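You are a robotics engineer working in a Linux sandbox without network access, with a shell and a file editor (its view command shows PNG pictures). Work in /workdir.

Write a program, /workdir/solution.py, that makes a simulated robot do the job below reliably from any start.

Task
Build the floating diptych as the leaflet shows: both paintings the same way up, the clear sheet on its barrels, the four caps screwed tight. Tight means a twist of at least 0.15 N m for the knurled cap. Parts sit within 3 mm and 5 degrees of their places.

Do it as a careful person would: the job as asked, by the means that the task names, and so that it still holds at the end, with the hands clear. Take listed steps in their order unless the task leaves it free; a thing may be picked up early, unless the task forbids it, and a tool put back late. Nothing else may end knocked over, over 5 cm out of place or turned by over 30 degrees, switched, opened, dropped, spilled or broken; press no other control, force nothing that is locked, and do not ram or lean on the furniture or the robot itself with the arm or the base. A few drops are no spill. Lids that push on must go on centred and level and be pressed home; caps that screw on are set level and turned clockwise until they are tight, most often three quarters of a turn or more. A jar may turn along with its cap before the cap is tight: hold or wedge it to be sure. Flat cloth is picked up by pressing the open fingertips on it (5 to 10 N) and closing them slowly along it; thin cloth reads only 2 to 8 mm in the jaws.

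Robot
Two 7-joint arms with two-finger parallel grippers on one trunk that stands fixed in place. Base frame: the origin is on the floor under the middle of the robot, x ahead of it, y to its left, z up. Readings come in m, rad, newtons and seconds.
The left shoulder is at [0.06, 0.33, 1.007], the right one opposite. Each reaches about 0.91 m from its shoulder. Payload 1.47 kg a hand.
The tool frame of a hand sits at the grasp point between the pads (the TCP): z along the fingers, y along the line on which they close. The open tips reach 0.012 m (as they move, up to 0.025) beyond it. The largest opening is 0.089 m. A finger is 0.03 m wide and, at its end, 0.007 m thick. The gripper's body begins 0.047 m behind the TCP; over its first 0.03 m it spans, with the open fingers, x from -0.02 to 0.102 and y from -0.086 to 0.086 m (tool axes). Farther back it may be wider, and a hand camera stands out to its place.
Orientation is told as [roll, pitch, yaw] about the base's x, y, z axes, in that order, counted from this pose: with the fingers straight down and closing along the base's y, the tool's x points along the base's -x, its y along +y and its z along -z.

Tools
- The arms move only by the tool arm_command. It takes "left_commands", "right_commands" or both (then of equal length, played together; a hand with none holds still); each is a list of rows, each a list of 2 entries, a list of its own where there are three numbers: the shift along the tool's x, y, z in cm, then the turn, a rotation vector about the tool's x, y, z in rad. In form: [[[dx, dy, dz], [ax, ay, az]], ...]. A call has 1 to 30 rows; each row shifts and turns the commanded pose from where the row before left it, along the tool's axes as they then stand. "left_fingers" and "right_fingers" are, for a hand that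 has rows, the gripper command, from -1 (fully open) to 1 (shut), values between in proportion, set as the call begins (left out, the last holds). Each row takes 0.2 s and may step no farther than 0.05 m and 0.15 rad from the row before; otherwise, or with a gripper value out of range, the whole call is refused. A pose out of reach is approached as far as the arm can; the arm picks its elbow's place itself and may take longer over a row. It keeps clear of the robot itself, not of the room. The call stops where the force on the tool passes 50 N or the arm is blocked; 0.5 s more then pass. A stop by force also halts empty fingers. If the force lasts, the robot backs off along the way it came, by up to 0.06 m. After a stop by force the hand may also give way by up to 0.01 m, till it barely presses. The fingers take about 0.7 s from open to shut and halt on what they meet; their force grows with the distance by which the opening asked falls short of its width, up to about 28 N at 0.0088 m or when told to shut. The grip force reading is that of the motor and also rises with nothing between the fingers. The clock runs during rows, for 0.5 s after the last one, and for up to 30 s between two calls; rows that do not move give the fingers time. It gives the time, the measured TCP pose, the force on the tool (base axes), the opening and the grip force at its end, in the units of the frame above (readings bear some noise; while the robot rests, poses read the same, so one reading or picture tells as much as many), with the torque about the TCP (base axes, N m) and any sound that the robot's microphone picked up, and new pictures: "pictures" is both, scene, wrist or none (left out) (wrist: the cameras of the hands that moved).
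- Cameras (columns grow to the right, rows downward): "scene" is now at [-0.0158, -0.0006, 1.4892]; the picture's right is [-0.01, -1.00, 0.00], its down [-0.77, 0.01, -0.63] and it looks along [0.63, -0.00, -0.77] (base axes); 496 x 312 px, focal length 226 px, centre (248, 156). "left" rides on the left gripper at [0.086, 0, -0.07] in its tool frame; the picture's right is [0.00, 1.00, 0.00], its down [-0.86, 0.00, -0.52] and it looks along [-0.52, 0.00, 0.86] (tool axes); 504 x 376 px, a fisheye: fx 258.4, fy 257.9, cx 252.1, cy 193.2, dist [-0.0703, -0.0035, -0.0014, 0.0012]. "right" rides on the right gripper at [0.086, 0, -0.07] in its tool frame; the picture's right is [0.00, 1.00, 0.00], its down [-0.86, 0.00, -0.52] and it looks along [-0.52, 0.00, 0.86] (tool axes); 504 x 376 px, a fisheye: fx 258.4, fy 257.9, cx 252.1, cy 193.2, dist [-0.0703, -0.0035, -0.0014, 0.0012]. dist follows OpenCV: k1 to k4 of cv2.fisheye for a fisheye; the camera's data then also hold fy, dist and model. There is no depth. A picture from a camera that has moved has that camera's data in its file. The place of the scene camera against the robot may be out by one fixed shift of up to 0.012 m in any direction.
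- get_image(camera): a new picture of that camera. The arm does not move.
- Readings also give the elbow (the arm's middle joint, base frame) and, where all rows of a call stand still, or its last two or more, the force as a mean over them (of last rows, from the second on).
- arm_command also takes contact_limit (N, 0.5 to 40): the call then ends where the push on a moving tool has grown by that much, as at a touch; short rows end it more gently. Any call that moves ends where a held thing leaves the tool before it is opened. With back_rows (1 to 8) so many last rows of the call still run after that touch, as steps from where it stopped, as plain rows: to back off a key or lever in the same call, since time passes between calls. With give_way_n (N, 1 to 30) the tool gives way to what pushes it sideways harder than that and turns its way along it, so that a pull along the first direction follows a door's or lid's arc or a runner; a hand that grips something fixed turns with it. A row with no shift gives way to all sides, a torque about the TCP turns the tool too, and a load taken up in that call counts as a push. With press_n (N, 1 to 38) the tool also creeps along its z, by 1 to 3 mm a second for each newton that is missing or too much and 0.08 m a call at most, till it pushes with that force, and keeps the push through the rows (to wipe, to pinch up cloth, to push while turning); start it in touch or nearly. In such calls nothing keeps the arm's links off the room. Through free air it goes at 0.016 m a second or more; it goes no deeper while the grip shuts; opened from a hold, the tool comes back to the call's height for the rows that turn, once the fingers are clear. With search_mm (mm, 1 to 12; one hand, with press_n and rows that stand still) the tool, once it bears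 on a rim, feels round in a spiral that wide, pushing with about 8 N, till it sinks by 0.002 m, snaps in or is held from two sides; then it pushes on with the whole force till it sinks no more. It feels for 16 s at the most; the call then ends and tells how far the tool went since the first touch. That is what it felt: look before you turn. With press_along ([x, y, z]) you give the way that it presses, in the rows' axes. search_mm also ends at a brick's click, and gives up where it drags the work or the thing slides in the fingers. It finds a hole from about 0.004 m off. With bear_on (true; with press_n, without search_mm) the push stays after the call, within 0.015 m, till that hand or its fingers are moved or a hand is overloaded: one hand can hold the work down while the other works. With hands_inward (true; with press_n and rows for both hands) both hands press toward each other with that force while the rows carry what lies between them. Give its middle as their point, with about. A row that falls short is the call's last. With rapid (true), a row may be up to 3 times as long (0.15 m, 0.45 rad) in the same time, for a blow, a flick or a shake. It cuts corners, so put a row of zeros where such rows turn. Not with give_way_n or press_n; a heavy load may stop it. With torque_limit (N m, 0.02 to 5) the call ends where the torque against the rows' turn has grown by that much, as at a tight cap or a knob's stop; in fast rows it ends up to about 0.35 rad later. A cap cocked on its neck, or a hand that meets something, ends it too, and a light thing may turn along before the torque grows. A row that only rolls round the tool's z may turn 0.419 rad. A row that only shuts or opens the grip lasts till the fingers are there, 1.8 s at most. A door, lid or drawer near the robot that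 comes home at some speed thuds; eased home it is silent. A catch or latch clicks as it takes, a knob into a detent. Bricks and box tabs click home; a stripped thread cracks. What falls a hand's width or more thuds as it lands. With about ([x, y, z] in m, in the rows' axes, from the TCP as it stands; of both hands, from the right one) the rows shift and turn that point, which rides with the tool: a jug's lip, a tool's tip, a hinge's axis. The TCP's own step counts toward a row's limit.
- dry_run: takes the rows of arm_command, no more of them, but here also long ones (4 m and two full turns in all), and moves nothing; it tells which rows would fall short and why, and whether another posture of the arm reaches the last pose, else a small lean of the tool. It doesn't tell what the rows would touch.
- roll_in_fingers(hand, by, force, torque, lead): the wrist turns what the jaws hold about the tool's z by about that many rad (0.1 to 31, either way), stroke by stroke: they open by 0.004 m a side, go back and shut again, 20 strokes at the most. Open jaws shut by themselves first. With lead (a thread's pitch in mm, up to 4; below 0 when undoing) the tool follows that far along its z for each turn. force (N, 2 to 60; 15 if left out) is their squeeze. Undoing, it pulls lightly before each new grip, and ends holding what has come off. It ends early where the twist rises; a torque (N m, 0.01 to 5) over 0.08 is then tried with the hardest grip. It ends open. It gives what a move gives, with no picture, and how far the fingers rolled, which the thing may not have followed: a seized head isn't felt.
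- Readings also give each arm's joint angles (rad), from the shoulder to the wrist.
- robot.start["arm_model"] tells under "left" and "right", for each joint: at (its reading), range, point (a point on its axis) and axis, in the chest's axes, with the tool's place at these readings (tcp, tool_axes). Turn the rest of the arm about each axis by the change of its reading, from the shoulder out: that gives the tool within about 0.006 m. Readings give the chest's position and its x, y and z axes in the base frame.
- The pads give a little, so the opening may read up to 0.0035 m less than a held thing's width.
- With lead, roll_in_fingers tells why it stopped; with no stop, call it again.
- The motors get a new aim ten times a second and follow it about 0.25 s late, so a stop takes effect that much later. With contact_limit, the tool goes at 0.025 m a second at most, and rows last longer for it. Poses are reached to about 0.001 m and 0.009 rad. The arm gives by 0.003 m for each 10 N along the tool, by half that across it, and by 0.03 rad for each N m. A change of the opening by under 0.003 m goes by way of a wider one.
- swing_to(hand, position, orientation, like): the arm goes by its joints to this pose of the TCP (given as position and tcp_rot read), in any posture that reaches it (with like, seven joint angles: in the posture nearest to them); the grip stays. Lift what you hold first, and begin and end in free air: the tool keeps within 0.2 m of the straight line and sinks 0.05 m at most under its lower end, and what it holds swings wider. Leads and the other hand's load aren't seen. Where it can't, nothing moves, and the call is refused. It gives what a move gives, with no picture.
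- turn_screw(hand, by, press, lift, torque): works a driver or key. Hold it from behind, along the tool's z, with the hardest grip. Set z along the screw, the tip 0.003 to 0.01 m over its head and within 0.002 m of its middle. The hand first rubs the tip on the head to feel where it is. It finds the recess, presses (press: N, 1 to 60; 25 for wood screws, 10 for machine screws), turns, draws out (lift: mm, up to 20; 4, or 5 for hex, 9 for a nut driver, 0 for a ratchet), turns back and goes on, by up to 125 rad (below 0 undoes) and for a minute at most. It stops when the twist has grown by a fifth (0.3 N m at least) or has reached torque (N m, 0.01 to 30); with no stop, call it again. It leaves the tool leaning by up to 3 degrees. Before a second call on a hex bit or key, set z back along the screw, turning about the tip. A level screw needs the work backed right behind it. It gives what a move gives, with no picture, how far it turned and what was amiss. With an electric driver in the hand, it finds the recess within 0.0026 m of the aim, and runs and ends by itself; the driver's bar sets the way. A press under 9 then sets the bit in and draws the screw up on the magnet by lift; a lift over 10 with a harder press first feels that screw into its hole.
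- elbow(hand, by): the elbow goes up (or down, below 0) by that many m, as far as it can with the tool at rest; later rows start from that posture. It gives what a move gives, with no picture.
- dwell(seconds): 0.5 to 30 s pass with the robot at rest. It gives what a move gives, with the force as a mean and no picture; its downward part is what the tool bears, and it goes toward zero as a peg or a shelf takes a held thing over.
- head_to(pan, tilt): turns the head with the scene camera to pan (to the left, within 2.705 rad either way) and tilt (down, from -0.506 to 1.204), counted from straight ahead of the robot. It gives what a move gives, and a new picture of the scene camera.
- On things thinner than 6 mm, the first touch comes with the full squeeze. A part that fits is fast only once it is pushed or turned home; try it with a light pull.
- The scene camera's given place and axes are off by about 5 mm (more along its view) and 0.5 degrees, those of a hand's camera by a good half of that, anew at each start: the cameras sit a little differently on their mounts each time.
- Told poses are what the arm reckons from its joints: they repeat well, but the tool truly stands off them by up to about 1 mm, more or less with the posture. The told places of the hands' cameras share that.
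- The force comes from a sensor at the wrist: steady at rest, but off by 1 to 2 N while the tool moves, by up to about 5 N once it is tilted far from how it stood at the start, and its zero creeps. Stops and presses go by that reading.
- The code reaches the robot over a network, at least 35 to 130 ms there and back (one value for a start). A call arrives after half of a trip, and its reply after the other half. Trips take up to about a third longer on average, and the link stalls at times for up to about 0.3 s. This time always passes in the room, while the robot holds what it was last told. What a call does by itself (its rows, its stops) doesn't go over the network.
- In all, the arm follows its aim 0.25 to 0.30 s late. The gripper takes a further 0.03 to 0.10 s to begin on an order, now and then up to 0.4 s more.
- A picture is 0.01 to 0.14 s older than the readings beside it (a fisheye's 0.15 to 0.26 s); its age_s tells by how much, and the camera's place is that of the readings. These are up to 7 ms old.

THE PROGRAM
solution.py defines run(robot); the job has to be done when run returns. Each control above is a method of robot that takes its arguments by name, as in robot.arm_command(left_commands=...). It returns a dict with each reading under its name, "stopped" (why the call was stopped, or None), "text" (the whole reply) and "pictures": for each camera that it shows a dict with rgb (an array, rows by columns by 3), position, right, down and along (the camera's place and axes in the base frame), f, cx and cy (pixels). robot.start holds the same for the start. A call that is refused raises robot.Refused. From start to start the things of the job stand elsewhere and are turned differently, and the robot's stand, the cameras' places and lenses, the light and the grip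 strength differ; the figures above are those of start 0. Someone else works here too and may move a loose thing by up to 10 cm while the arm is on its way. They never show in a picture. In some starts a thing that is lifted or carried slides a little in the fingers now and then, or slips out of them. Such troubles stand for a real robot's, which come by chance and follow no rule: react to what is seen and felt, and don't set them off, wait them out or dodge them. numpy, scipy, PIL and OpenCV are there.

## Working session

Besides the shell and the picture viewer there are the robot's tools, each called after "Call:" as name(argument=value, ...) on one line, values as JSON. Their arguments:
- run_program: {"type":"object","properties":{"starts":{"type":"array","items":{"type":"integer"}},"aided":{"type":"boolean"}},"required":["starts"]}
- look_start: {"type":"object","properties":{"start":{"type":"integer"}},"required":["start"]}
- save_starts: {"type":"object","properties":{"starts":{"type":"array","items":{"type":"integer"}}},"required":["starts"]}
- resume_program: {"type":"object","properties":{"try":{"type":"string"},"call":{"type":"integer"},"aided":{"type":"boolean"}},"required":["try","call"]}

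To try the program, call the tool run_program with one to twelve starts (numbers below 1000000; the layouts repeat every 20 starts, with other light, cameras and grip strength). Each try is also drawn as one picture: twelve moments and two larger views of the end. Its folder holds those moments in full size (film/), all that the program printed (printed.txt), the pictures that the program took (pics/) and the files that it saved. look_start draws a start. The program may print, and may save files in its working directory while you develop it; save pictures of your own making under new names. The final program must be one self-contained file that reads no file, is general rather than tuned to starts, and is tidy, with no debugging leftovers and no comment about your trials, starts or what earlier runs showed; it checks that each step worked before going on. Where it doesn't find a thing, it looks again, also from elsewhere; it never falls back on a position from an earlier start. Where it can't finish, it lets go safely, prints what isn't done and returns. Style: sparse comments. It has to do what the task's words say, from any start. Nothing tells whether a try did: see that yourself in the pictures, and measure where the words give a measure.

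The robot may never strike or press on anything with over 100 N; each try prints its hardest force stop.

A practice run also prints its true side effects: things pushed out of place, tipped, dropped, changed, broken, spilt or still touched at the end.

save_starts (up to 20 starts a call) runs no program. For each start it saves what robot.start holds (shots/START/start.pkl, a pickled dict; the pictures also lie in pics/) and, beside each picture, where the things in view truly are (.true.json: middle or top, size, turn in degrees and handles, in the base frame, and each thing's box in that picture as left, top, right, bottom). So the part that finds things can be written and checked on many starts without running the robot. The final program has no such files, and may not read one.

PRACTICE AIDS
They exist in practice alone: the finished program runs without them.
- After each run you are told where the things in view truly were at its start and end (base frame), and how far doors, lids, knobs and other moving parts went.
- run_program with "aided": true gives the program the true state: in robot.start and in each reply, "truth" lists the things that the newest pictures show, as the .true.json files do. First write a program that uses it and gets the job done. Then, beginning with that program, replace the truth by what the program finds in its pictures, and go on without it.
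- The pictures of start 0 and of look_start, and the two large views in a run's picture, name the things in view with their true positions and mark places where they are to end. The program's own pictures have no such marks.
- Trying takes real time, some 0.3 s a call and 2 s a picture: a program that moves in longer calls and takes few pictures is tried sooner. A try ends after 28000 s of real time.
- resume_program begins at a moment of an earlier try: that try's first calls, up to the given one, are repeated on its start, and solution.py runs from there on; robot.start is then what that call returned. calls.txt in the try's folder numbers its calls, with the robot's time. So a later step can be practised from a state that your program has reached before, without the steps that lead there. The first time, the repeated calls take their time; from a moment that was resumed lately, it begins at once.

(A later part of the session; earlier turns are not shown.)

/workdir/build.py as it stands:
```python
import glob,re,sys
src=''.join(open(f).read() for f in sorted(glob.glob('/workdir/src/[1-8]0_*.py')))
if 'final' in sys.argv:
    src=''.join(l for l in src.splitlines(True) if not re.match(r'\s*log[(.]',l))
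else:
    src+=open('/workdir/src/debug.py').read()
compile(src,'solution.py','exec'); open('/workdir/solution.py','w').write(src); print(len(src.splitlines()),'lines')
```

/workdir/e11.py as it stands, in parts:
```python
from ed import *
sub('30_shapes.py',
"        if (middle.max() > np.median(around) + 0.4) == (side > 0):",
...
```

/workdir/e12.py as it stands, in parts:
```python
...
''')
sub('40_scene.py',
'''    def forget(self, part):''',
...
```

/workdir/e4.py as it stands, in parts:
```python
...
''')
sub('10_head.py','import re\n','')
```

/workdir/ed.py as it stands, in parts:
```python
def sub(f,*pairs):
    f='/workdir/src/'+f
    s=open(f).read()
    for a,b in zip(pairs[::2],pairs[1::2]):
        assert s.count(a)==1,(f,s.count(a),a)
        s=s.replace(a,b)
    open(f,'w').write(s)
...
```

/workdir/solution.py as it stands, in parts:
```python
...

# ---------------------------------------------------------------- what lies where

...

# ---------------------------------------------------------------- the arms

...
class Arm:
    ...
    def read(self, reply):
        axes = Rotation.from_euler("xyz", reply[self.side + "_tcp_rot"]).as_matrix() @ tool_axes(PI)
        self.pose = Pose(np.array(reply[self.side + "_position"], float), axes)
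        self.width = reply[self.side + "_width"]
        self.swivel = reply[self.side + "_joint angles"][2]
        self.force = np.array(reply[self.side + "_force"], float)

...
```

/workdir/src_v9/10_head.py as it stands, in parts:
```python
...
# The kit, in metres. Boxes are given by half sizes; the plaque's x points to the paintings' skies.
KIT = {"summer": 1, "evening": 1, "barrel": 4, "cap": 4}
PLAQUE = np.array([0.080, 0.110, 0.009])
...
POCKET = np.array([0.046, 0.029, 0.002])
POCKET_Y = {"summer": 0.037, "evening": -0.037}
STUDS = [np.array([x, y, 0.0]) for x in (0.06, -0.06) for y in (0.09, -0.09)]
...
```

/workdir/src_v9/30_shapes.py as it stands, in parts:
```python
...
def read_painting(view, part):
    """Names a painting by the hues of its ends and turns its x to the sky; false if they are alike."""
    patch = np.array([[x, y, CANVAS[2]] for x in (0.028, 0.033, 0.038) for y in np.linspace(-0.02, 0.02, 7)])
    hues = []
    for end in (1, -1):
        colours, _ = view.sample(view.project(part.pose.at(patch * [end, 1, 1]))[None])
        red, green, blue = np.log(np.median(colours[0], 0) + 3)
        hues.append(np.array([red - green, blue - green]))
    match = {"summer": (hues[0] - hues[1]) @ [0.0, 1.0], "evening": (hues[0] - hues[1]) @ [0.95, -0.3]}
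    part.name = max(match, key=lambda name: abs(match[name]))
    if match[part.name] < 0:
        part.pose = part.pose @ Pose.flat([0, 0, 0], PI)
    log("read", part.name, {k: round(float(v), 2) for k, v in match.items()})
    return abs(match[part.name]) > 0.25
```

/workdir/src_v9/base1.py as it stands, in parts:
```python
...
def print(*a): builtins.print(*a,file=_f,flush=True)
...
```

```bash
cd /workdir && grep -n 'f"' src/60_job.py src/70_sheet.py src/50_arm.py | grep -v "log(" | cut -c1-170
```

```text
src/60_job.py:119:                print(f"Trouble with {what}: {mishap}.")
src/60_job.py:121:        raise Stuck(f"{what} failed {tries} times")
src/60_job.py:400:        raise Mishap(f"no {name} is to be seen that a hand can get at")
src/60_job.py:422:        raise Mishap(f"the {name} can't be made out")
src/60_job.py:436:            raise Mishap(f"the fingers missed the {part.name}")
src/60_job.py:443:            raise Mishap(f"the {part.name} slipped out")
src/60_job.py:459:            raise Mishap(f"the {hold.part.name} can't be made out in the fingers")
src/60_job.py:466:            raise Mishap(f"the {hold.part.name} is no longer held as it was")
src/60_job.py:578:            raise Mishap(f"the {part.name} won't go in")
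src/60_job.py:613:            raise Mishap(f"the {name} can't be brought into a good grip")
src/60_job.py:617:            raise Mishap(f"the {name} is not on its seat")
src/70_sheet.py:175:            yield f"setting the {name} painting", 12, self.install, name, Pose.flat([0, y, CANVAS[2] - 2 * POCKET[2]])
src/70_sheet.py:177:            yield f"setting barrel {number}", 12, self.install, "barrel", Pose.flat(stud + EZ * BARREL_H / 2)
src/70_sheet.py:181:            yield f"screwing on cap {number}", 14, self.screw_on, Pose.flat(stud + EZ * height)
src/70_sheet.py:200:        print(f"Stopped, as {trouble}. Not done: {', '.join(step[0] for step in to_do)}.")
src/70_sheet.py:204:        print(f"The hands could not be taken all the way back: {trouble}.")
```

```bash
cd /workdir && python build.py final && grep -n "log\b\|debug\|truth\|open(\|pickle\|start [0-9]\|trial" solution.py; python - <<'EOF'
import re
s=open('/workdir/solution.py').read()
i=s.index('# ---------------------------------------------------------------- what lies where'); j=s.index('# ---------------------------------------------------------------- the arms')
print(s[i:j])
EOF
```

```text
1920 lines
599:    red, _, blue = np.log(colours[0].T + 3)
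606:    shades = np.log(view.sample(view.project(face.at(circles)))[0] @ LIGHT + 10)
631:        red, green, blue = np.log(np.median(colours[0], 0) + 3)
# ---------------------------------------------------------------- what lies where

class Scene:
    """The board, plaque, leaflet and sheet, the loose parts and the parts built in so far."""

    def __init__(self):
        self.board = self.plaque = self.leaflet = self.sheet = self.stand = None
        self.sheet_on = False
        self.sightings = []
        self.refuted = []
        self.seats = []

    @property
    def loose(self):
        """The likeliest sightings, as many of each name as are still to be built in."""
        ranked = sorted(self.sightings, key=Part.rank, reverse=True)
        return [part for name in KIT for part in [p for p in ranked if p.name == name][:self.lacking(name)]]

    def lacking(self, *names):
        return sum(KIT[name] for name in names) - sum(seat.name in names for seat in self.seats)

    @property
    def table(self):
        return self.board.p[2] - 2 * BOARD[2]

    @property
    def cruise(self):
        return self.board.p[2] + CRUISE

    def carry_height(self, points):
        """Loads go low, so that they can't fall far, except near the plaque and the sheet's stand."""
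        beside = [norm(np.maximum(np.abs(pose.local(points)) - PLAQUE, 0)[:, :2]) for pose in (self.plaque, self.stand)]
        return self.board.p[2] + np.interp(np.minimum(*beside), [0.05, 0.11], [CRUISE, CARRY])

    def built(self):
        return [Part(part.kind, self.plaque @ part.pose, part.name) for part in self.seats]

    def ledges(self):
        """The raised surfaces, from low to high, as (top face, half size, height of the step)."""
        tops = [(self.plaque, PLAQUE)]
        if self.sheet_on:
            tops = [(self.plaque.moved(EZ * (SHEET_HEIGHT + SHEET[2])), SHEET)]
        ledges = [(self.board, BOARD, 2 * BOARD[2])] + [(top, half, top.p[2] - self.board.p[2]) for top, half in tops]
        return ledges + [(part.pose.moved(EZ * CANVAS[2]), CANVAS, 2 * (CANVAS[2] - POCKET[2]))
                         for part in self.built() if part.kind is PAINTING and not self.sheet_on]

    def height(self, point):
        tops = [top.p[2] for top, half, _ in self.ledges() if (np.abs(top.local(point)) < half)[:2].all()]
        return max(tops, default=self.table)

    def may_lie_at(self, point):
        x, y, _ = self.board.local(point)
        on_stand = (np.abs(self.stand.local(point)) < SHEET - 0.015)[:2].all()
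        return -BOARD[0] - 0.06 < x < BOARD[0] + 0.28 and abs(y) < BOARD[1] + 0.25 and not on_stand

    def by_the_work(self, point):
        return all((np.abs(self.plaque.local(point)) < PLAQUE + 0.02)[:2])

    def look_alikes(self):
        """Hulls of the fixed things that could be taken for loose parts."""
        kind = CAP if self.sheet_on else BARREL
        return [self.leaflet_hull(), *(part.hull(0.001) for part in self.built() if part.kind is kind)]

    def leaflet_hull(self):
        back = LEAFLET_HEIGHT * math.tan(LEAFLET_LEAN)
        return self.leaflet.at([[x, s * (LEAFLET_HALF_WIDTH + 0.003), z] for s in (-1, 1)
                                for x, z in ((-0.003, 0), (back, LEAFLET_HEIGHT), (LEAFLET_DEPTH, 0))])

    def from_leaflet(self, points):
        half = np.array([LEAFLET_DEPTH / 2, LEAFLET_HALF_WIDTH, LEAFLET_HEIGHT / 2])
        block = solid(self.leaflet @ Pose.flat(half * [1, 0, 1]), half)(points)
        face = self.leaflet.local(points) @ [-math.cos(LEAFLET_LEAN), 0, math.sin(LEAFLET_LEAN)]
        return np.maximum(block, face) - 0.005

    def room(self, points, but=None):
        """The least distance from these points to anything that stands on the table."""
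        points = points.reshape(-1, 3)
        least = self.from_leaflet(points).min()
        low = points[points[:, 2] < self.cruise + 0.02]
        if len(low):
            solids = [part.solid() for part in self.loose + self.built() if part is not but]
            solids += [solid(self.plaque.moved(-EZ * 0.013), PLAQUE)]
            post = np.array([0.003, 0.003, STUD_HEIGHT])
            solids += [solid(self.plaque @ Pose.flat(stud), post, round_=True) for stud in STUDS]
            solids += [solid(self.stand.moved(-EZ * 0.023), SHEET + EZ * 0.023)]
            least = min(least, *(distance(low).min() for distance in solids))
        return least

    def headroom(self, points):
        """The least height of these points over the surface below them."""
        floor = np.full(len(points), self.table)
        for top, half, _ in self.ledges():
            floor[(np.abs(top.local(points)) < half + 0.002)[:, :2].all(1)] = top.p[2]
        return (points[:, 2] - floor).min()

    def level_rests(self, view, kind, seen):
        """Where a part on this line of sight would stand on each surface that can bear it."""
        rests = []
        for level in sorted({self.table, *(top.p[2] for top, _, _ in self.ledges())}):
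            p = view.slide(seen.at(EZ * kind.face), level + kind.half[2] + kind.face) - EZ * kind.face
            rest = Pose(p, seen.levelled().R)
            footprint = rest.at(corners(kind.half - 0.004))
            if any(abs(self.height(p + nudge) - level) < 1e-4 for nudge in corners(0.004)) \
                    and max(map(self.height, footprint)) < level + 1e-4:
                rests.append(rest)
        return rests

    def tipped_rests(self, view, kind, seen):
        """How a part on this line of sight would lie if it leant on the edge of the board or plaque."""
        rests = []
        for top, half, drop in self.ledges():
            local = top.local(seen.p)[:2]
            beyond = np.abs(local) - half[:2]
            way = np.maximum(beyond, 0) if beyond.min() > 0 else beyond == beyond.max()
            outward = top.R[:, :2] @ unit(way * np.sign(local))
            extent = kind.extent(seen.R, outward)
            if -0.006 < beyond.max() < extent + 0.004:
                for tilt in kind.tilts:
                    axes = rot(np.cross(EZ, outward) * tilt) @ seen.R
                    z = top.p[2] - drop + kind.extent(axes, EZ)
                    face = view.slide(seen.at(EZ * kind.face), z + kind.face)
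                    rests.append(Pose(face - axes[:, 2] * kind.face, axes))
        return rests

    def kinds_left(self, on_plaque):
        """The kinds that a loose part can still be; on the work it may lie at any slant."""
        kinds = [PAINTING] * (self.lacking(*POCKET_Y) > 0) + [BARREL, LYING] * (self.lacking("barrel") > 0)
        return kinds + [CAP, WHEEL] + [TUMBLED_CAP if self.sheet_on else TUMBLED_BARREL] * on_plaque

    def settle(self, view, kind, seen):
        """Fits a sighting, on the surface that suits its size in the picture best."""
        if kind in TUMBLED:
            return fit([view], kind.outline, seen, [0.003, 0.003, 0.004, 0.2, 0.2, 0.2], (3, 2, 2))
        found = fit([view], kind.outline, seen, level_spread(0.004, 0.004, 0.1), (3, 2))
        rests = self.level_rests(view, kind, found.pose)
        found.pose = min(rests, key=lambda rest: abs(rest.p[2] - found.pose.p[2]), default=found.pose)
        return found

    def spot(self, view, middle, half, on_plaque=False):
        """Notes the loose parts that the picture shows about middle, on the plaque or else beside it."""
        hulls, level = self.look_alikes(), self.height(self.plaque.p) + 0.002
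        if not on_plaque:
            hulls.append(self.plaque.at(corners(PLAQUE + 0.002) - EZ * PLAQUE[2]))
            hulls += [part.hull(0.002) for part in self.built() if part.kind.round]
            level = self.table + BOARD[2]
        view = view.without(hulls)
        for kind in self.kinds_left(on_plaque):
            centre = np.r_[middle[:2], level + kind.half[2]]
            hits = search(view, kind.outline, centre, half, kind.step, kind.turns, 8, kind.least_score, kind.face)
            for score, pose in hits:
                found = self.settle(view, kind, pose)
                pose = found.pose
                if kind in TUMBLED:
                    likely = self.by_the_work(pose.p) and found.good(kind.least_share, 25)
                else:
                    likely = self.may_lie_at(pose.p) and found.good(0.35, 25 if kind is PAINTING else 9)
                if not likely or any(built.kind.name == kind.name and apart(built.pose.p, pose.p) < 0.017
                                     for built in self.built()):
                    continue
                doubts = sum(old.kind.name == kind.name and apart(old.pose.p, pose.p) < 0.02 for old in self.refuted)
                part = Part(kind, pose, kind.name, (score - kind.least_score) * found.share - 0.15 * doubts)
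                if read_painting(view, part) if kind is PAINTING else has_its_colour(view, kind, pose):
                    self.note(part)

    def note(self, new):
        """Of two sightings in one place, keeps the likelier."""
        def covers(a, b):
            doubtful = a.kind is PAINTING and b.kind is not PAINTING and a.score < 0.1
            return not doubtful and a.solid()(np.r_[b.pose.p[:2], a.pose.p[2]]) < 0.008

        rivals = [old for old in self.sightings if covers(old, new) or covers(new, old)]
        if all(new.rank() > old.rank() for old in rivals):
            self.sightings = [old for old in self.sightings if old not in rivals] + [new]

    def appeal(self, part):
        """Clear sightings of parts that lie ready come first, but for one that lies in the way on the work."""
        in_the_way = self.height(part.pose.p) > self.board.p[2] + 0.001 and part.score > 0.15
        return 4 * min(part.rank(), 0.2) + 3 * part.is_ready() + 10 * in_the_way

    def forget(self, part):
        self.sightings = [other for other in self.sightings if other is not part]

    def refute(self, part):
        """Forgets a sighting that came to nothing, and trusts later ones in its place less."""
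        self.forget(part)
        self.refuted.append(part)

    def readings(self, view, kind, guess):
        """Fits of a part near the guess, standing level or leaning on a ledge, as (merit, kind, fit)."""
        groups = [yaws(guess.yaw, 3, 0.05)] if kind is PAINTING else [[turn] for turn in kind.turns]
        least = max(0.15, kind.least_score - 0.1)
        for _, seen in itertools.chain(*(search(view, kind.outline, guess.p, 0.014, 0.001, turns, 1, least, kind.face)
                                         for turns in groups)):
            if not has_its_colour(view, kind, seen):
                continue
            if kind in TUMBLED:
                found = self.settle(view, kind, seen)
                if found.count >= 25:
                    yield found.share - 0.12, kind, found
                continue
            level_rests, tipped_rests = self.level_rests(view, kind, seen), self.tipped_rests(view, kind, seen)
            for rest in level_rests:
                level = fit([view], kind.outline, rest, level_spread(0.003, 0.001, 0.1), (3, 2, 2))
                merit = level.share + 0.06 - 50 * abs(level.pose.p[2] - rest.p[2])
                level.pose.p = view.slide(level.pose.at(EZ * kind.face), rest.p[2] + kind.face) - EZ * kind.face
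                yield merit, kind, level
            for rest in tipped_rests + [seen] * (kind is PAINTING or not (tipped_rests or level_rests)):
                for _, pose in search(view, kind.outline, rest.p, 0.008, 0.001, [rest.R], top=kind.face):
                    rise, tilt = (0.0012, 0.05) if kind is CAP else (0.002, 0.1)
                    tipped = fit([view], kind.outline, pose, [0.004, 0.004, rise, tilt, tilt, 0.05], (5, 4, 3, 2, 2))
                    yield tipped.share, kind, tipped

    def tumbled_painting(self, view, part, half):
        """The best fit, about the part's place, of a painting that may lie askew on top of other things."""
        others = [other for other in self.loose if other.kind is PAINTING and other.name != part.name]
        view = view.without(other.hull(0.001) for other in others + self.built())
        best, middle = Fit(part.pose, 0.0, 0, None), np.r_[part.pose.p[:2], self.height(part.pose.p) + CANVAS[2]]
        ways = (EX, -EX, EY, -EY)
        leans = [0 * EX] + [0.25 * way for way in ways], [0.65 * way for way in ways]
        for lean, rise in [(lean, rise) for group in leans for rise in (0.0, 0.012, -0.012, 0.024) for lean in group]:
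            turns = [turn @ rot(lean) for turn in PAINTING.turns]
            for _, pose in search(view, painting_outline, middle + EZ * rise, half, 0.002, turns, 2, top=CANVAS[2]):
                found = fit([view], painting_outline, pose, [0.004, 0.004, 0.006, 0.15, 0.15, 0.05], (6, 5, 4, 3, 2, 2))
                if found.count > best.count and unit(found.pose.local(view.eye.p))[2] > 0.3:
                    best = found
            if best.good(0.95, 80):
                break
        return best

    def examine(self, view, part):
        """Measures a part from close by; tells whether it is still there."""
        view = view.without(self.look_alikes())
        kinds = [kind for kind in self.kinds_left(self.by_the_work(part.pose.p))
                 if (kind is PAINTING) == (part.kind is PAINTING)]
        tries = [read_cap(view, *entry) for kind in kinds for entry in self.readings(view, kind, part.pose)]
        if part.kind is PAINTING and not any(found.good(0.9) for _, _, found in tries):
            found = self.tumbled_painting(view, part, 0.04)
            tries.append((found.share - 0.05, PAINTING, found))
        tries = [entry for entry in tries if entry[2].good(entry[1].least_share)]
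        if tries:
            _, part.kind, best = max(tries, key=lambda entry: entry[0])
            part.pose, part.name, part.score = best.pose, part.kind.name, 1.0
            if part.kind is not PAINTING or read_painting(view, part):
                return True
        self.refute(part)
        return False

    def track_plaque(self, view, hidden=(), anywhere=False):
        """Measures the plaque anew, by the sheet once that is on; gives how far it moved, or None if unseen.

        Only a view of the whole plaque will do to search for it anywhere.
        """
        small = [part.hull() for part in self.loose + self.built() if part.kind is not PAINTING]
        view = view.without([*hidden, *small])
        outline, rise, blur = (sheet_outline, SHEET_HEIGHT, 0.25) if self.sheet_on else (plaque_outline, 0.0, 1e-3)
        before = self.plaque.moved(EZ * rise)
        fits = [fit([view], outline, before, level_spread(0.0015, 1e-5, 0.015), (5, 3, 2), blur=blur)]
        if anywhere:
            for _, pose in search(view, outline, before.p, 0.13, 0.002, yaws(before.yaw, 16, 0.035), 3, least=0.3):
                fits.append(fit([view], outline, pose, level_spread(0.004, 1e-5, 0.04), (6, 3, 2), blur=blur))
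        found = max(fits, key=Fit.support)
        if not found.good(0.7, 60 if anywhere else 20):
            return None
        self.plaque = found.pose.moved(-EZ * rise)
        return max(apart(found.pose.at(stud), before.at(stud)) for stud in STUDS)
```

```bash
cd /workdir && cat > e15.py <<'EOF'
from ed import *
sub('10_head.py',
'KIT = {"summer": 1, "evening": 1, "barrel": 4, "cap": 4}', 'SUMMER, EVENING = "summer painting", "evening painting"\nKIT = {SUMMER: 1, EVENING: 1, "barrel": 4, "cap": 4}',
'POCKET_Y = {"summer": 0.037, "evening": -0.037}', 'POCKET_Y = {SUMMER: 0.037, EVENING: -0.037}')
sub('30_shapes.py', 'match = {"summer": (hues[0] - hues[1]) @ [0.0, 1.0], "evening": (', 'match = {SUMMER: (hues[0] - hues[1]) @ [0.0, 1.0], EVENING: (')
sub('70_sheet.py', 'f"setting the {name} painting"', 'f"setting the {name}"')
sub('40_scene.py', '"""Clear sightings of parts that lie ready come first, but for one that lies in the way on the work."""',
 '"""How much to prefer a part: most if it is in the way on the work, then if it lies ready and is well seen."""')
EOF
python e15.py; grep -n '"summer\|"evening' src/[1-8]0*.py; python build.py final && python chk.py | grep -v "unused local"; awk 'length>120' solution.py; python -m pyflakes solution.py 2>/dev/null; python -c "
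import importlib.util as u
s=u.spec_from_file_location('s','/workdir/solution.py'); m=u.module_from_spec(s); s.loader.exec_module(m); print(m.run)"; sed -n '/^def run/,$p' solution.py; rm -rf src_v9; cp -r src src_v9; cp solution.py final_v9.py; md5sum solution.py
```

```text
src/10_head.py:24:SUMMER, EVENING = "summer painting", "evening painting"
1921 lines
unused globals ['run']
long lines 0
<function run at 0x7f891c0568e0>
def run(robot):
    job = Job(robot)
    to_do = list(job.steps())
    try:
        job.get_bearings()
        while to_do:
            job.attempt(*to_do[0])
            del to_do[0]
        print("The diptych is built.")
    except (Stuck, Mishap, robot.Refused) as trouble:
        print(f"Stopped, as {trouble}. Not done: {', '.join(step[0] for step in to_do)}.")
    try:
        job.stand_clear()
    except (Mishap, robot.Refused) as trouble:
        print(f"The hands could not be taken all the way back: {trouble}.")
0b19c428b0e42e26447283cfb8d43b7a  solution.py
```

Call:
run_program(starts=[120,121,122,123,124,125,126,127,128,129])

```text
start 120: the program ran to its end; ended at 936 s after 333 calls; force stops 0; side effects: none; picture: runs/027_start120/film.png
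truly, at the start (base frame, m): summer painting middle [0.487, 0.153, 0.756], turned -51.0 degrees; evening painting middle [0.675, -0.17, 0.756], turned -90.0 degrees; clear cover sheet middle [0.625, 0.32, 0.796], turned -90.0 degrees; spacer barrel middle [0.713, -0.491, 0.751], turned 164.0 degrees; spacer barrel middle [0.463, -0.055, 0.76], turned 145.0 degrees; spacer barrel middle [0.794, -0.33, 0.749], turned 93.0 degrees; spacer barrel middle [0.696, -0.325, 0.76], turned -179.0 degrees; knurled cap middle [0.497, -0.113, 0.756], turned -62.0 degrees; knurled cap middle [0.433, -0.22, 0.753], turned -61.0 degrees; knurled cap middle [0.497, -0.464, 0.747], turned 152.0 degrees; knurled cap middle [0.777, -0.256, 0.753], turned -141.0 degrees; blue work board middle [0.605, 0.02, 0.767], turned -90.0 degrees; walnut plaque middle [0.635, 0.02, 0.774], turned -90.0 degrees
truly, at the end (base frame, m): summer painting middle [0.633, 0.056, 0.77], turned -90.0 degrees; evening painting middle [0.632, -0.018, 0.77], turned -90.0 degrees; clear cover sheet middle [0.633, 0.019, 0.791], turned -90.0 degrees; spacer barrel middle [0.691, -0.071, 0.778], turned -137.0 degrees; spacer barrel middle [0.692, 0.109, 0.778], turned 129.0 degrees; spacer barrel middle [0.573, -0.071, 0.778], turned -27.0 degrees; spacer barrel middle [0.572, 0.11, 0.778], turned -135.0 degrees; knurled cap middle [0.692, -0.071, 0.8], turned -67.0 degrees; knurled cap middle [0.572, 0.109, 0.8], turned -17.0 degrees; knurled cap middle [0.692, 0.109, 0.8], turned 169.0 degrees; knurled cap middle [0.572, -0.071, 0.8], turned -112.0 degrees
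The diptych is built.

start 121: the program ran to its end; ended at 923 s after 328 calls; force stops 0; side effects: none; picture: runs/027_start121/film.png
truly, at the start (base frame, m): summer painting middle [0.381, -0.274, 0.756], turned -52.0 degrees; evening painting middle [0.725, -0.136, 0.747], turned -53.0 degrees; clear cover sheet middle [0.525, 0.42, 0.796], turned -90.0 degrees; spacer barrel middle [0.621, -0.075, 0.76], turned 155.0 degrees; spacer barrel middle [0.648, 0.027, 0.76], turned 105.0 degrees; spacer barrel middle [0.657, -0.276, 0.76], turned 66.0 degrees; spacer barrel middle [0.54, -0.072, 0.76], turned 45.0 degrees; knurled cap middle [0.43, -0.375, 0.747], turned -83.0 degrees; knurled cap middle [0.426, 0.003, 0.756], turned -65.0 degrees; knurled cap middle [0.348, -0.091, 0.756], turned 50.0 degrees; knurled cap middle [0.601, -0.328, 0.753], turned -151.0 degrees; walnut plaque middle [0.535, 0.12, 0.774], turned -90.0 degrees; blue work board middle [0.505, 0.12, 0.767], turned -90.0 degrees; diptych leaflet middle [0.821, 0.159, 0.873], turned -99.0 degrees
truly, at the end (base frame, m): summer painting middle [0.535, 0.157, 0.77], turned -89.0 degrees; evening painting middle [0.535, 0.083, 0.77], turned -89.0 degrees; clear cover sheet middle [0.535, 0.12, 0.791], turned -89.0 degrees; spacer barrel middle [0.475, 0.21, 0.778], turned 141.0 degrees; spacer barrel middle [0.476, 0.031, 0.778], turned -14.0 degrees; spacer barrel middle [0.595, 0.211, 0.778], turned 81.0 degrees; spacer barrel middle [0.597, 0.031, 0.778], turned 16.0 degrees; knurled cap middle [0.596, 0.031, 0.8], turned -54.0 degrees; knurled cap middle [0.595, 0.211, 0.8], turned 47.0 degrees; knurled cap middle [0.475, 0.21, 0.8], turned 138.0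 degrees
The diptych is built.

start 122: the program ran to its end; ended at 977 s after 354 calls; force stops 0; side effects: none; picture: runs/027_start122/film.png
truly, at the start (base frame, m): summer painting middle [0.474, -0.213, 0.756], turned -5.0 degrees; evening painting middle [0.751, -0.274, 0.753], turned -151.0 degrees; clear cover sheet middle [0.575, 0.32, 0.796], turned -90.0 degrees; spacer barrel middle [0.396, -0.326, 0.76], turned 96.0 degrees; spacer barrel middle [0.416, 0.001, 0.76], turned -155.0 degrees; spacer barrel middle [0.473, -0.046, 0.76], turned 137.0 degrees; spacer barrel middle [0.504, -0.358, 0.76], turned 64.0 degrees; knurled cap middle [0.665, -0.178, 0.756], turned -40.0 degrees; knurled cap middle [0.665, -0.416, 0.756], turned 62.0 degrees; knurled cap middle [0.672, -0.284, 0.756], turned 84.0 degrees; knurled cap middle [0.541, -0.401, 0.756], turned 145.0 degrees; blue work board middle [0.555, 0.02, 0.767], turned -90.0 degrees; walnut plaque middle [0.585, 0.02, 0.774], turned -90.0 degrees
truly, at the end (base frame, m): summer painting middle [0.585, 0.059, 0.77], turned -90.0 degrees; evening painting middle [0.585, -0.015, 0.77], turned -90.0 degrees; clear cover sheet middle [0.585, 0.022, 0.791], turned -90.0 degrees; spacer barrel middle [0.646, 0.112, 0.778], turned -170.0 degrees; spacer barrel middle [0.645, -0.068, 0.778], turned 124.0 degrees; knurled cap middle [0.525, 0.112, 0.8], turned -11.0 degrees; knurled cap middle [0.645, -0.068, 0.8], turned 75.0 degrees; knurled cap middle [0.645, 0.112, 0.8], turned 68.0 degrees; knurled cap middle [0.525, -0.068, 0.8], turned 94.0 degrees
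Trouble with setting barrel 3: the barrel slipped out.
Trouble with screwing on cap 4: stopped in row 17 (right hand): the held thing left the tool; the commanded pose is now the measured one.
Trouble with screwing on cap 4: stopped in row 14 (left hand): the held thing left the tool; the commanded pose is now the measured one.
The diptych is built.

start 123: the program ran to its end; ended at 877 s after 318 calls; force stops 0; side effects: none; picture: runs/027_start123/film.png
truly, at the start (base frame, m): summer painting middle [0.406, -0.201, 0.756], turned 139.0 degrees; evening painting middle [0.334, -0.008, 0.756], turned -131.0 degrees; clear cover sheet middle [0.475, 0.32, 0.796], turned -90.0 degrees; spacer barrel middle [0.439, -0.437, 0.749], turned -170.0 degrees; spacer barrel middle [0.295, -0.331, 0.76], turned -171.0 degrees; spacer barrel middle [0.301, -0.133, 0.76], turned -118.0 degrees; spacer barrel middle [0.526, -0.286, 0.76], turned 137.0 degrees; knurled cap middle [0.557, -0.226, 0.756], turned -15.0 degrees; knurled cap middle [0.282, -0.175, 0.752], turned -165.0 degrees; knurled cap middle [0.338, -0.427, 0.753], turned -76.0 degrees; knurled cap middle [0.309, -0.282, 0.756], turned 46.0 degrees; walnut plaque middle [0.485, 0.02, 0.774], turned -90.0 degrees; blue work board middle [0.455, 0.02, 0.767], turned -90.0 degrees; diptych leaflet middle [0.74, 0.144, 0.873], turned -93.0 degrees
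truly, at the end (base frame, m): summer painting middle [0.486, 0.056, 0.77], turned -90.0 degrees; evening painting middle [0.486, -0.018, 0.77], turned -90.0 degrees; clear cover sheet middle [0.486, 0.02, 0.791], turned -90.0 degrees; spacer barrel middle [0.425, -0.07, 0.778], turned -3.0 degrees; spacer barrel middle [0.425, 0.11, 0.778], turned -170.0 degrees; spacer barrel middle [0.545, 0.11, 0.778], turned -119.0 degrees; spacer barrel middle [0.546, -0.07, 0.778], turned -179.0 degrees; knurled cap middle [0.546, 0.109, 0.8], turned -3.0 degrees; knurled cap middle [0.426, -0.071, 0.8], turned -164.0 degrees; knurled cap middle [0.426, 0.109, 0.8], turned 53.0 degrees; knurled cap middle [0.546, -0.071, 0.8], turned 44.0 degrees
The diptych is built.

start 124: the program ran to its end; ended at 822 s after 271 calls; force stops 0; side effects: none; picture: runs/027_start124/film.png
truly, at the start (base frame, m): summer painting middle [0.353, -0.216, 0.756], turned 70.0 degrees; evening painting middle [0.691, -0.273, 0.753], turned 19.0 degrees; clear cover sheet middle [0.525, 0.32, 0.796], turned -90.0 degrees; spacer barrel middle [0.654, -0.171, 0.76], turned 18.0 degrees; spacer barrel middle [0.541, -0.203, 0.76], turned 144.0 degrees; spacer barrel middle [0.648, -0.415, 0.76], turned -41.0 degrees; spacer barrel middle [0.528, -0.313, 0.76], turned -106.0 degrees; knurled cap middle [0.368, -0.305, 0.756], turned -127.0 degrees; knurled cap middle [0.556, -0.259, 0.756], turned -157.0 degrees; knurled cap middle [0.564, -0.377, 0.756], turned -79.0 degrees; knurled cap middle [0.596, -0.133, 0.756], turned 128.0 degrees; blue work board middle [0.505, 0.02, 0.767], turned -90.0 degrees; walnut plaque middle [0.535, 0.02, 0.774], turned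 -90.0 degrees
truly, at the end (base frame, m): summer painting middle [0.537, 0.054, 0.77], turned -90.0 degrees; evening painting middle [0.536, -0.02, 0.77], turned -90.0 degrees; clear cover sheet middle [0.536, 0.019, 0.791], turned -90.0 degrees; spacer barrel middle [0.475, -0.071, 0.778], turned -179.0 degrees; spacer barrel middle [0.476, 0.108, 0.778], turned -172.0 degrees; spacer barrel middle [0.597, 0.108, 0.778], turned -27.0 degrees; spacer barrel middle [0.595, -0.072, 0.778], turned -61.0 degrees; knurled cap middle [0.476, 0.108, 0.8], turned -132.0 degrees; knurled cap middle [0.596, 0.107, 0.8], turned -22.0 degrees; knurled cap middle [0.475, -0.072, 0.8], turned 48.0 degrees
The diptych is built.

start 125: the program ran to its end; ended at 869 s after 296 calls; force stops 0; side effects: none; picture: runs/027_start125/film.png
truly, at the start (base frame, m): summer painting middle [0.242, -0.101, 0.756], turned -12.0 degrees; evening painting middle [0.395, -0.072, 0.756], turned 123.0 degrees; clear cover sheet middle [0.425, 0.42, 0.796], turned -90.0 degrees; spacer barrel middle [0.556, -0.207, 0.76], turned -95.0 degrees; spacer barrel middle [0.319, 0.139, 0.76], turned -91.0 degrees; spacer barrel middle [0.355, -0.364, 0.751], turned -95.0 degrees; spacer barrel middle [0.346, -0.213, 0.76], turned -66.0 degrees; knurled cap middle [0.44, -0.15, 0.756], turned -71.0 degrees; knurled cap middle [0.488, -0.297, 0.756], turned 86.0 degrees; knurled cap middle [0.233, -0.314, 0.753], turned -153.0 degrees; knurled cap middle [0.305, -0.115, 0.756], turned -168.0 degrees; walnut plaque middle [0.435, 0.12, 0.774], turned -90.0 degrees; blue work board middle [0.405, 0.12, 0.767], turned -90.0 degrees; diptych leaflet middle [0.687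, 0.079, 0.873], turned -91.0 degrees
truly, at the end (base frame, m): summer painting middle [0.434, 0.157, 0.77], turned -90.0 degrees; evening painting middle [0.433, 0.082, 0.77], turned -90.0 degrees; clear cover sheet middle [0.433, 0.12, 0.791], turned -89.0 degrees; spacer barrel middle [0.374, 0.03, 0.778], turned -50.0 degrees; spacer barrel middle [0.373, 0.21, 0.778], turned -45.0 degrees; spacer barrel middle [0.493, 0.031, 0.778], turned -33.0 degrees; spacer barrel middle [0.493, 0.211, 0.778], turned -34.0 degrees; knurled cap middle [0.373, 0.21, 0.8], turned -43.0 degrees; knurled cap middle [0.493, 0.21, 0.8], turned 114.0 degrees; knurled cap middle [0.374, 0.03, 0.8], turned -136.0 degrees; knurled cap middle [0.494, 0.03, 0.8], turned 159.0 degrees
The diptych is built.

start 126: the program ran to its end; ended at 862 s after 303 calls; force stops 0; side effects: none; picture: runs/027_start126/film.png
truly, at the start (base frame, m): summer painting middle [0.536, -0.207, 0.756], turned 83.0 degrees; evening painting middle [0.309, 0.095, 0.756], turned 86.0 degrees; clear cover sheet middle [0.475, 0.42, 0.796], turned -90.0 degrees; spacer barrel middle [0.591, -0.051, 0.76], turned -117.0 degrees; spacer barrel middle [0.613, -0.212, 0.76], turned -163.0 degrees; spacer barrel middle [0.292, -0.194, 0.76], turned -94.0 degrees; spacer barrel middle [0.701, -0.126, 0.751], turned 179.0 degrees; knurled cap middle [0.377, 0.023, 0.756], turned 96.0 degrees; knurled cap middle [0.385, -0.378, 0.747], turned 178.0 degrees; knurled cap middle [0.329, -0.156, 0.756], turned -179.0 degrees; knurled cap middle [0.323, -0.273, 0.756], turned -91.0 degrees; walnut plaque middle [0.485, 0.12, 0.774], turned -90.0 degrees; blue work board middle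 [0.455, 0.12, 0.767], turned -90.0 degrees; diptych leaflet middle [0.769, 0.128, 0.873], turned -86.0 degrees
truly, at the end (base frame, m): summer painting middle [0.487, 0.157, 0.77], turned -90.0 degrees; evening painting middle [0.486, 0.083, 0.77], turned -90.0 degrees; clear cover sheet middle [0.486, 0.121, 0.791], turned -90.0 degrees; spacer barrel middle [0.427, 0.21, 0.778], turned -102.0 degrees; spacer barrel middle [0.547, 0.031, 0.778], turned -149.0 degrees; spacer barrel middle [0.547, 0.211, 0.778], turned -79.0 degrees; spacer barrel middle [0.427, 0.031, 0.778], turned -46.0 degrees; knurled cap middle [0.427, 0.03, 0.8], turned -57.0 degrees; knurled cap middle [0.427, 0.21, 0.8], turned -125.0 degrees; knurled cap middle [0.547, 0.21, 0.8], turned 178.0 degrees; knurled cap middle [0.547, 0.03, 0.8], turned -79.0 degrees
The diptych is built.

start 127: the program ran to its end; ended at 1004 s after 360 calls; force stops 0; side effects: none; picture: runs/027_start127/film.png
truly, at the start (base frame, m): summer painting middle [0.402, -0.081, 0.756], turned 12.0 degrees; evening painting middle [0.61, -0.127, 0.753], turned 109.0 degrees; clear cover sheet middle [0.425, 0.42, 0.796], turned -90.0 degrees; spacer barrel middle [0.52, -0.288, 0.76], turned 152.0 degrees; spacer barrel middle [0.244, -0.135, 0.76], turned -147.0 degrees; spacer barrel middle [0.303, 0.104, 0.76], turned -130.0 degrees; spacer barrel middle [0.448, -0.279, 0.76], turned -84.0 degrees; knurled cap middle [0.407, -0.211, 0.756], turned -79.0 degrees; knurled cap middle [0.226, -0.058, 0.747], turned -50.0 degrees; knurled cap middle [0.317, -0.24, 0.756], turned 124.0 degrees; knurled cap middle [0.568, -0.278, 0.756], turned -29.0 degrees; walnut plaque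 middle [0.435, 0.12, 0.774], turned -90.0 degrees; blue work board middle [0.405, 0.12, 0.767], turned -90.0 degrees; diptych leaflet middle [0.713, 0.193, 0.873], turned -86.0 degrees
truly, at the end (base frame, m): summer painting middle [0.434, 0.156, 0.77], turned -90.0 degrees; evening painting middle [0.435, 0.082, 0.77], turned -90.0 degrees; clear cover sheet middle [0.434, 0.12, 0.791], turned -90.0 degrees; spacer barrel middle [0.494, 0.21, 0.778], turned -174.0 degrees; spacer barrel middle [0.375, 0.029, 0.778], turned -117.0 degrees; spacer barrel middle [0.495, 0.029, 0.778], turned -134.0 degrees; spacer barrel middle [0.375, 0.209, 0.778], turned -40.0 degrees; knurled cap middle [0.375, 0.029, 0.8], turned -22.0 degrees; knurled cap middle [0.374, 0.209, 0.8], turned 166.0 degrees; knurled cap middle [0.494, 0.209, 0.8], turned 13.0 degrees
Trouble with setting the summer painting: the fingers missed the summer painting.
Trouble with setting the evening painting: the evening painting is not on its seat.
Trouble with setting the evening painting: the evening painting is not on its seat.
The diptych is built.

start 128: the program ran to its end; ended at 848 s after 275 calls; force stops 0; side effects: none; picture: runs/027_start128/film.png
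truly, at the start (base frame, m): summer painting middle [0.353, -0.147, 0.756], turned 47.0 degrees; evening painting middle [0.593, -0.332, 0.754], turned 56.0 degrees; clear cover sheet middle [0.425, 0.37, 0.796], turned -90.0 degrees; spacer barrel middle [0.444, -0.091, 0.76], turned 142.0 degrees; spacer barrel middle [0.716, -0.158, 0.751], turned -72.0 degrees; spacer barrel middle [0.55, -0.126, 0.76], turned 128.0 degrees; spacer barrel middle [0.548, -0.252, 0.76], turned 142.0 degrees; knurled cap middle [0.473, -0.259, 0.756], turned 170.0 degrees; knurled cap middle [0.365, -0.356, 0.756], turned 66.0 degrees; knurled cap middle [0.247, -0.285, 0.756], turned 64.0 degrees; knurled cap middle [0.436, -0.402, 0.747], turned -18.0 degrees; walnut plaque middle [0.435, 0.07, 0.774], turned -90.0 degrees; blue work board middle [0.405, 0.07, 0.767], turned -90.0 degrees; diptych leaflet middle [0.676, 0.125, 0.873], turned -90.0 degrees
truly, at the end (base frame, m): summer painting middle [0.435, 0.108, 0.77], turned -90.0 degrees; evening painting middle [0.435, 0.034, 0.77], turned -90.0 degrees; clear cover sheet middle [0.436, 0.069, 0.791], turned -90.0 degrees; spacer barrel middle [0.495, 0.16, 0.778], turned 172.0 degrees; spacer barrel middle [0.376, 0.16, 0.778], turned 61.0 degrees; spacer barrel middle [0.376, -0.02, 0.778], turned -65.0 degrees; spacer barrel middle [0.495, -0.019, 0.778], turned 157.0 degrees; knurled cap middle [0.375, -0.02, 0.8], turned -164.0 degrees; knurled cap middle [0.495, 0.16, 0.8], turned 107.0 degrees; knurled cap middle [0.495, -0.02, 0.8], turned 75.0 degrees; knurled cap middle [0.375, 0.16, 0.8], turned 24.0 degrees
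The diptych is built.

start 129: the program ran to its end; ended at 871 s after 308 calls; force stops 0; side effects: none; picture: runs/027_start129/film.png
truly, at the start (base frame, m): summer painting middle [0.375, -0.054, 0.756], turned -83.0 degrees; evening painting middle [0.46, -0.404, 0.756], turned 146.0 degrees; clear cover sheet middle [0.525, 0.27, 0.796], turned -90.0 degrees; spacer barrel middle [0.382, -0.119, 0.76], turned -71.0 degrees; spacer barrel middle [0.357, -0.364, 0.76], turned -7.0 degrees; spacer barrel middle [0.353, -0.451, 0.76], turned 89.0 degrees; spacer barrel middle [0.624, -0.264, 0.76], turned -158.0 degrees; knurled cap middle [0.677, -0.347, 0.753], turned -109.0 degrees; knurled cap middle [0.631, -0.479, 0.752], turned -19.0 degrees; knurled cap middle [0.36, -0.402, 0.756], turned -81.0 degrees; knurled cap middle [0.548, -0.361, 0.756], turned 28.0 degrees; walnut plaque middle [0.535, -0.03, 0.774], turned -90.0 degrees; blue work board middle [0.505, -0.03, 0.767], turned -90.0 degrees; diptych leaflet middle [0.786, -0.056, 0.873], turned -90.0 degrees
truly, at the end (base frame, m): summer painting middle [0.534, 0.008, 0.77], turned -91.0 degrees; evening painting middle [0.532, -0.065, 0.77], turned -91.0 degrees; clear cover sheet middle [0.533, -0.029, 0.791], turned -91.0 degrees; spacer barrel middle [0.596, 0.061, 0.778], turned -42.0 degrees; spacer barrel middle [0.472, -0.116, 0.778], turned 94.0 degrees; spacer barrel middle [0.592, -0.119, 0.778], turned -96.0 degrees; knurled cap middle [0.475, 0.063, 0.8], turned -77.0 degrees; knurled cap middle [0.471, -0.117, 0.8], turned -117.0 degrees; knurled cap middle [0.591, -0.12, 0.8], turned -73.0 degrees; knurled cap middle [0.595, 0.06, 0.8],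 turned 54.0 degrees
Trouble with setting the evening painting: the fingers missed the evening painting.
The diptych is built.
```

```bash
cd /workdir; ls runs/027_start127 runs/027_start127/film; ls runs/027_start127/pics | wc -l; head -c 1500 runs/027_start127/calls.txt; echo; grep -c . runs/027_start127/calls.txt; grep roll runs/027_start127/calls.txt | head -5; cat runs/027_start127/printed.txt
```

```text
runs/027_start127:
calls.txt
film
film.png
pics
printed.txt
solution.py

runs/027_start127/film:
00_0s.png
01_24s.png
02_68s.png
03_96s.png
04_152s.png
05_195s.png
06_273s.png
07_339s.png
08_466s.png
09_667s.png
10_951s.png
11_1004s.png
184
1 3.3 s swing_to
2 6.3 s swing_to
3 7.6 s head_to
4 11.4 s arm_command
5 11.5 s get_image
6 15.6 s arm_command
7 15.7 s get_image
8 19.6 s arm_command
9 19.7 s get_image
10 23.6 s arm_command
11 23.7 s get_image
12 27.6 s arm_command
13 27.7 s get_image
14 29.8 s arm_command
15 30.9 s arm_command
16 33.1 s arm_command
17 34.1 s arm_command
18 36.3 s arm_command
19 36.4 s get_image
20 38.8 s arm_command
21 43.3 s arm_command
22 43.4 s get_image
23 47.4 s arm_command
24 47.5 s get_image
25 51.4 s arm_command
26 51.5 s get_image
27 55.4 s arm_command
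28 55.5 s get_image
29 62.3 s arm_command
30 63.7 s arm_command
31 67.8 s arm_command
32 69.3 s arm_command
33 69.4 s get_image
34 72.1 s arm_command
35 73.2 s arm_command
36 75.2 s arm_command
37 76.2 s arm_command
38 80.2 s arm_command
39 84.7 s arm_command
40 84.8 s get_image
41 89.2 s arm_command
42 93.1 s arm_command
43 93.3 s get_image
44 95.5 s arm_command
45 95.7 s get_image
46 97.7 s arm_command
47 97.8 s get_image
48 99.9 s arm_command
49 100.0 s get_image
50 112.5 s arm_command
51 115.3 s arm_command
52 115.5 s get_image
53 116.8 s arm_command
54 119.3 s arm_command
55 121.2 s arm_command
56 122.8 s arm_command
57 124.3 s arm_command
58 128.6 s arm_command
59 132.0 s arm_command
60 132.1 s get_image
61 135.8 s arm_command
62 140.1 s arm_command
63 140.2 s get_image
64 141.6 s arm_command
65 144.0 s arm_command
66 145.7 s arm_command
67 145.8 s get_image
68 147.5 s arm_command
69 151.7 s arm_command
70 151.8 s get_image
71
360
277 538.7 s roll_in_fingers
278 572.4 s roll_in_fingers
279 583.9 s roll_in_fingers
302 667.0 s roll_in_fingers
303 710.8 s roll_in_fingers
Trouble with setting the summer painting: the fingers missed the summer painting.
Trouble with setting the evening painting: the evening painting is not on its seat.
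Trouble with setting the evening painting: the evening painting is not on its seat.
The diptych is built.
```

View /workdir/runs/027_start127/film.png

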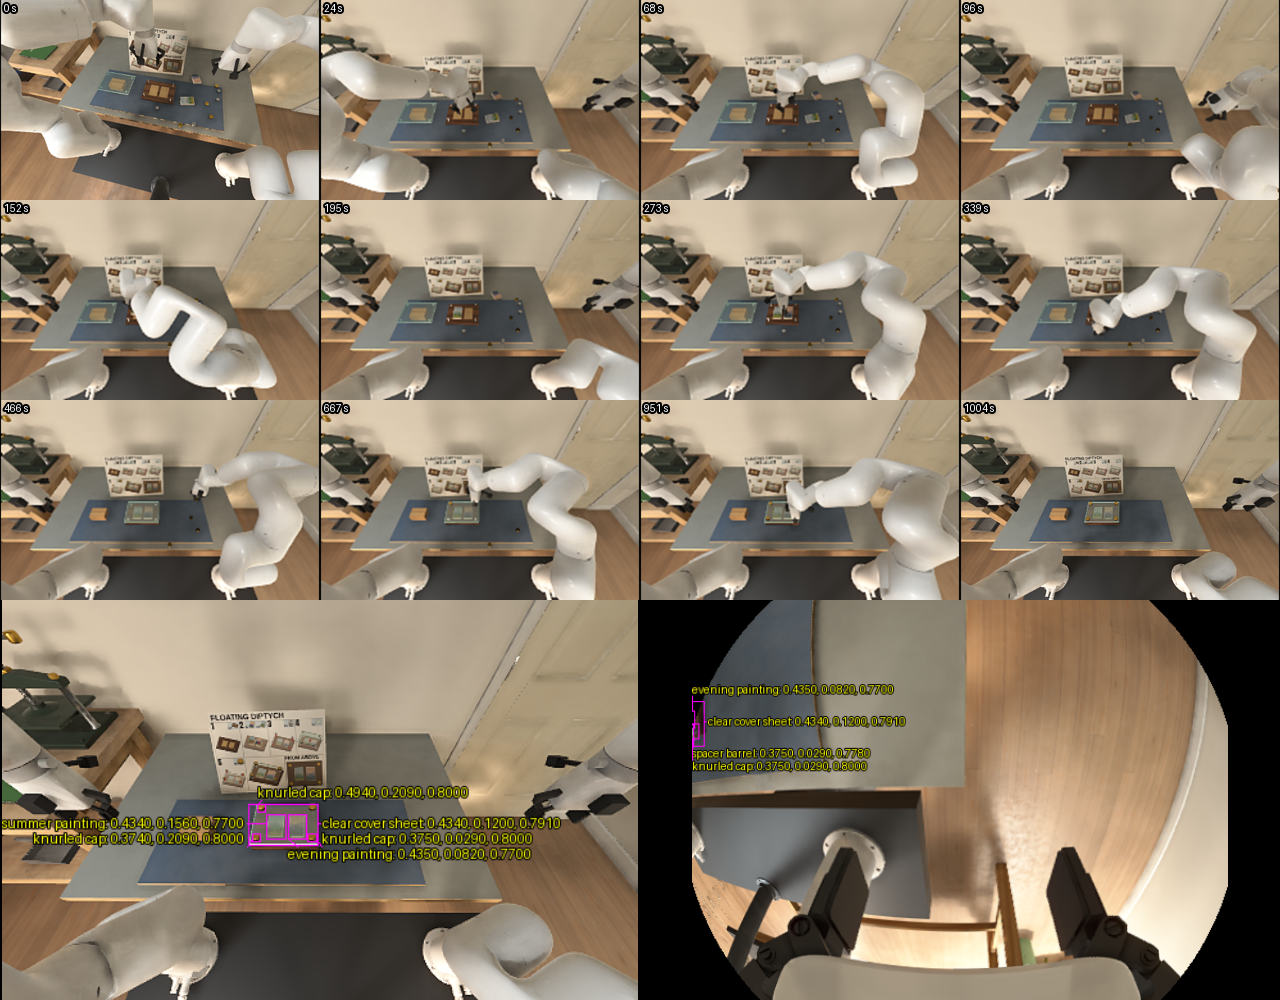

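```bash
cd /workdir && ls runs/027_start127/pics | grep png | sed -n 14,48p | tr '\n' ' '; python - <<'EOF'
import glob,re
from PIL import Image,ImageDraw
fs=sorted(glob.glob('/workdir/runs/027_start127/pics/*.png'))
sel=fs[18:42]
W,H=300,224
im=Image.new('RGB',(W*6,H*4))
for i,f in enumerate(sel):
    a=Image.open(f).convert('RGB').crop((80,20,424,276)).resize((W,H),Image.LANCZOS); ImageDraw.Draw(a).text((3,3),f.split('/')[-1],fill=(255,255,0)); im.paste(a,(i%6*W,i//6*H))
im.save('/workdir/v/a.png')
EOF
```

```text
035_right.png 042_right.png 051_right.png 055_right.png 058_right.png 060_right.png 062_right.png 066_right.png 076_right.png 080_right.png 085_right.png 089_right.png 091_right.png 093_right.png 096_right.png 098_right.png 106_right.png 111_right.png 118_right.png 120_right.png 124_right.png 128_right.png 140_right.png 143_right.png 145_right.png 147_right.png 151_right.png 155_right.png 162_right.png 165_right.png 167_right.png 169_right.png 173_right.png 177_right.png 188_right.png 
```

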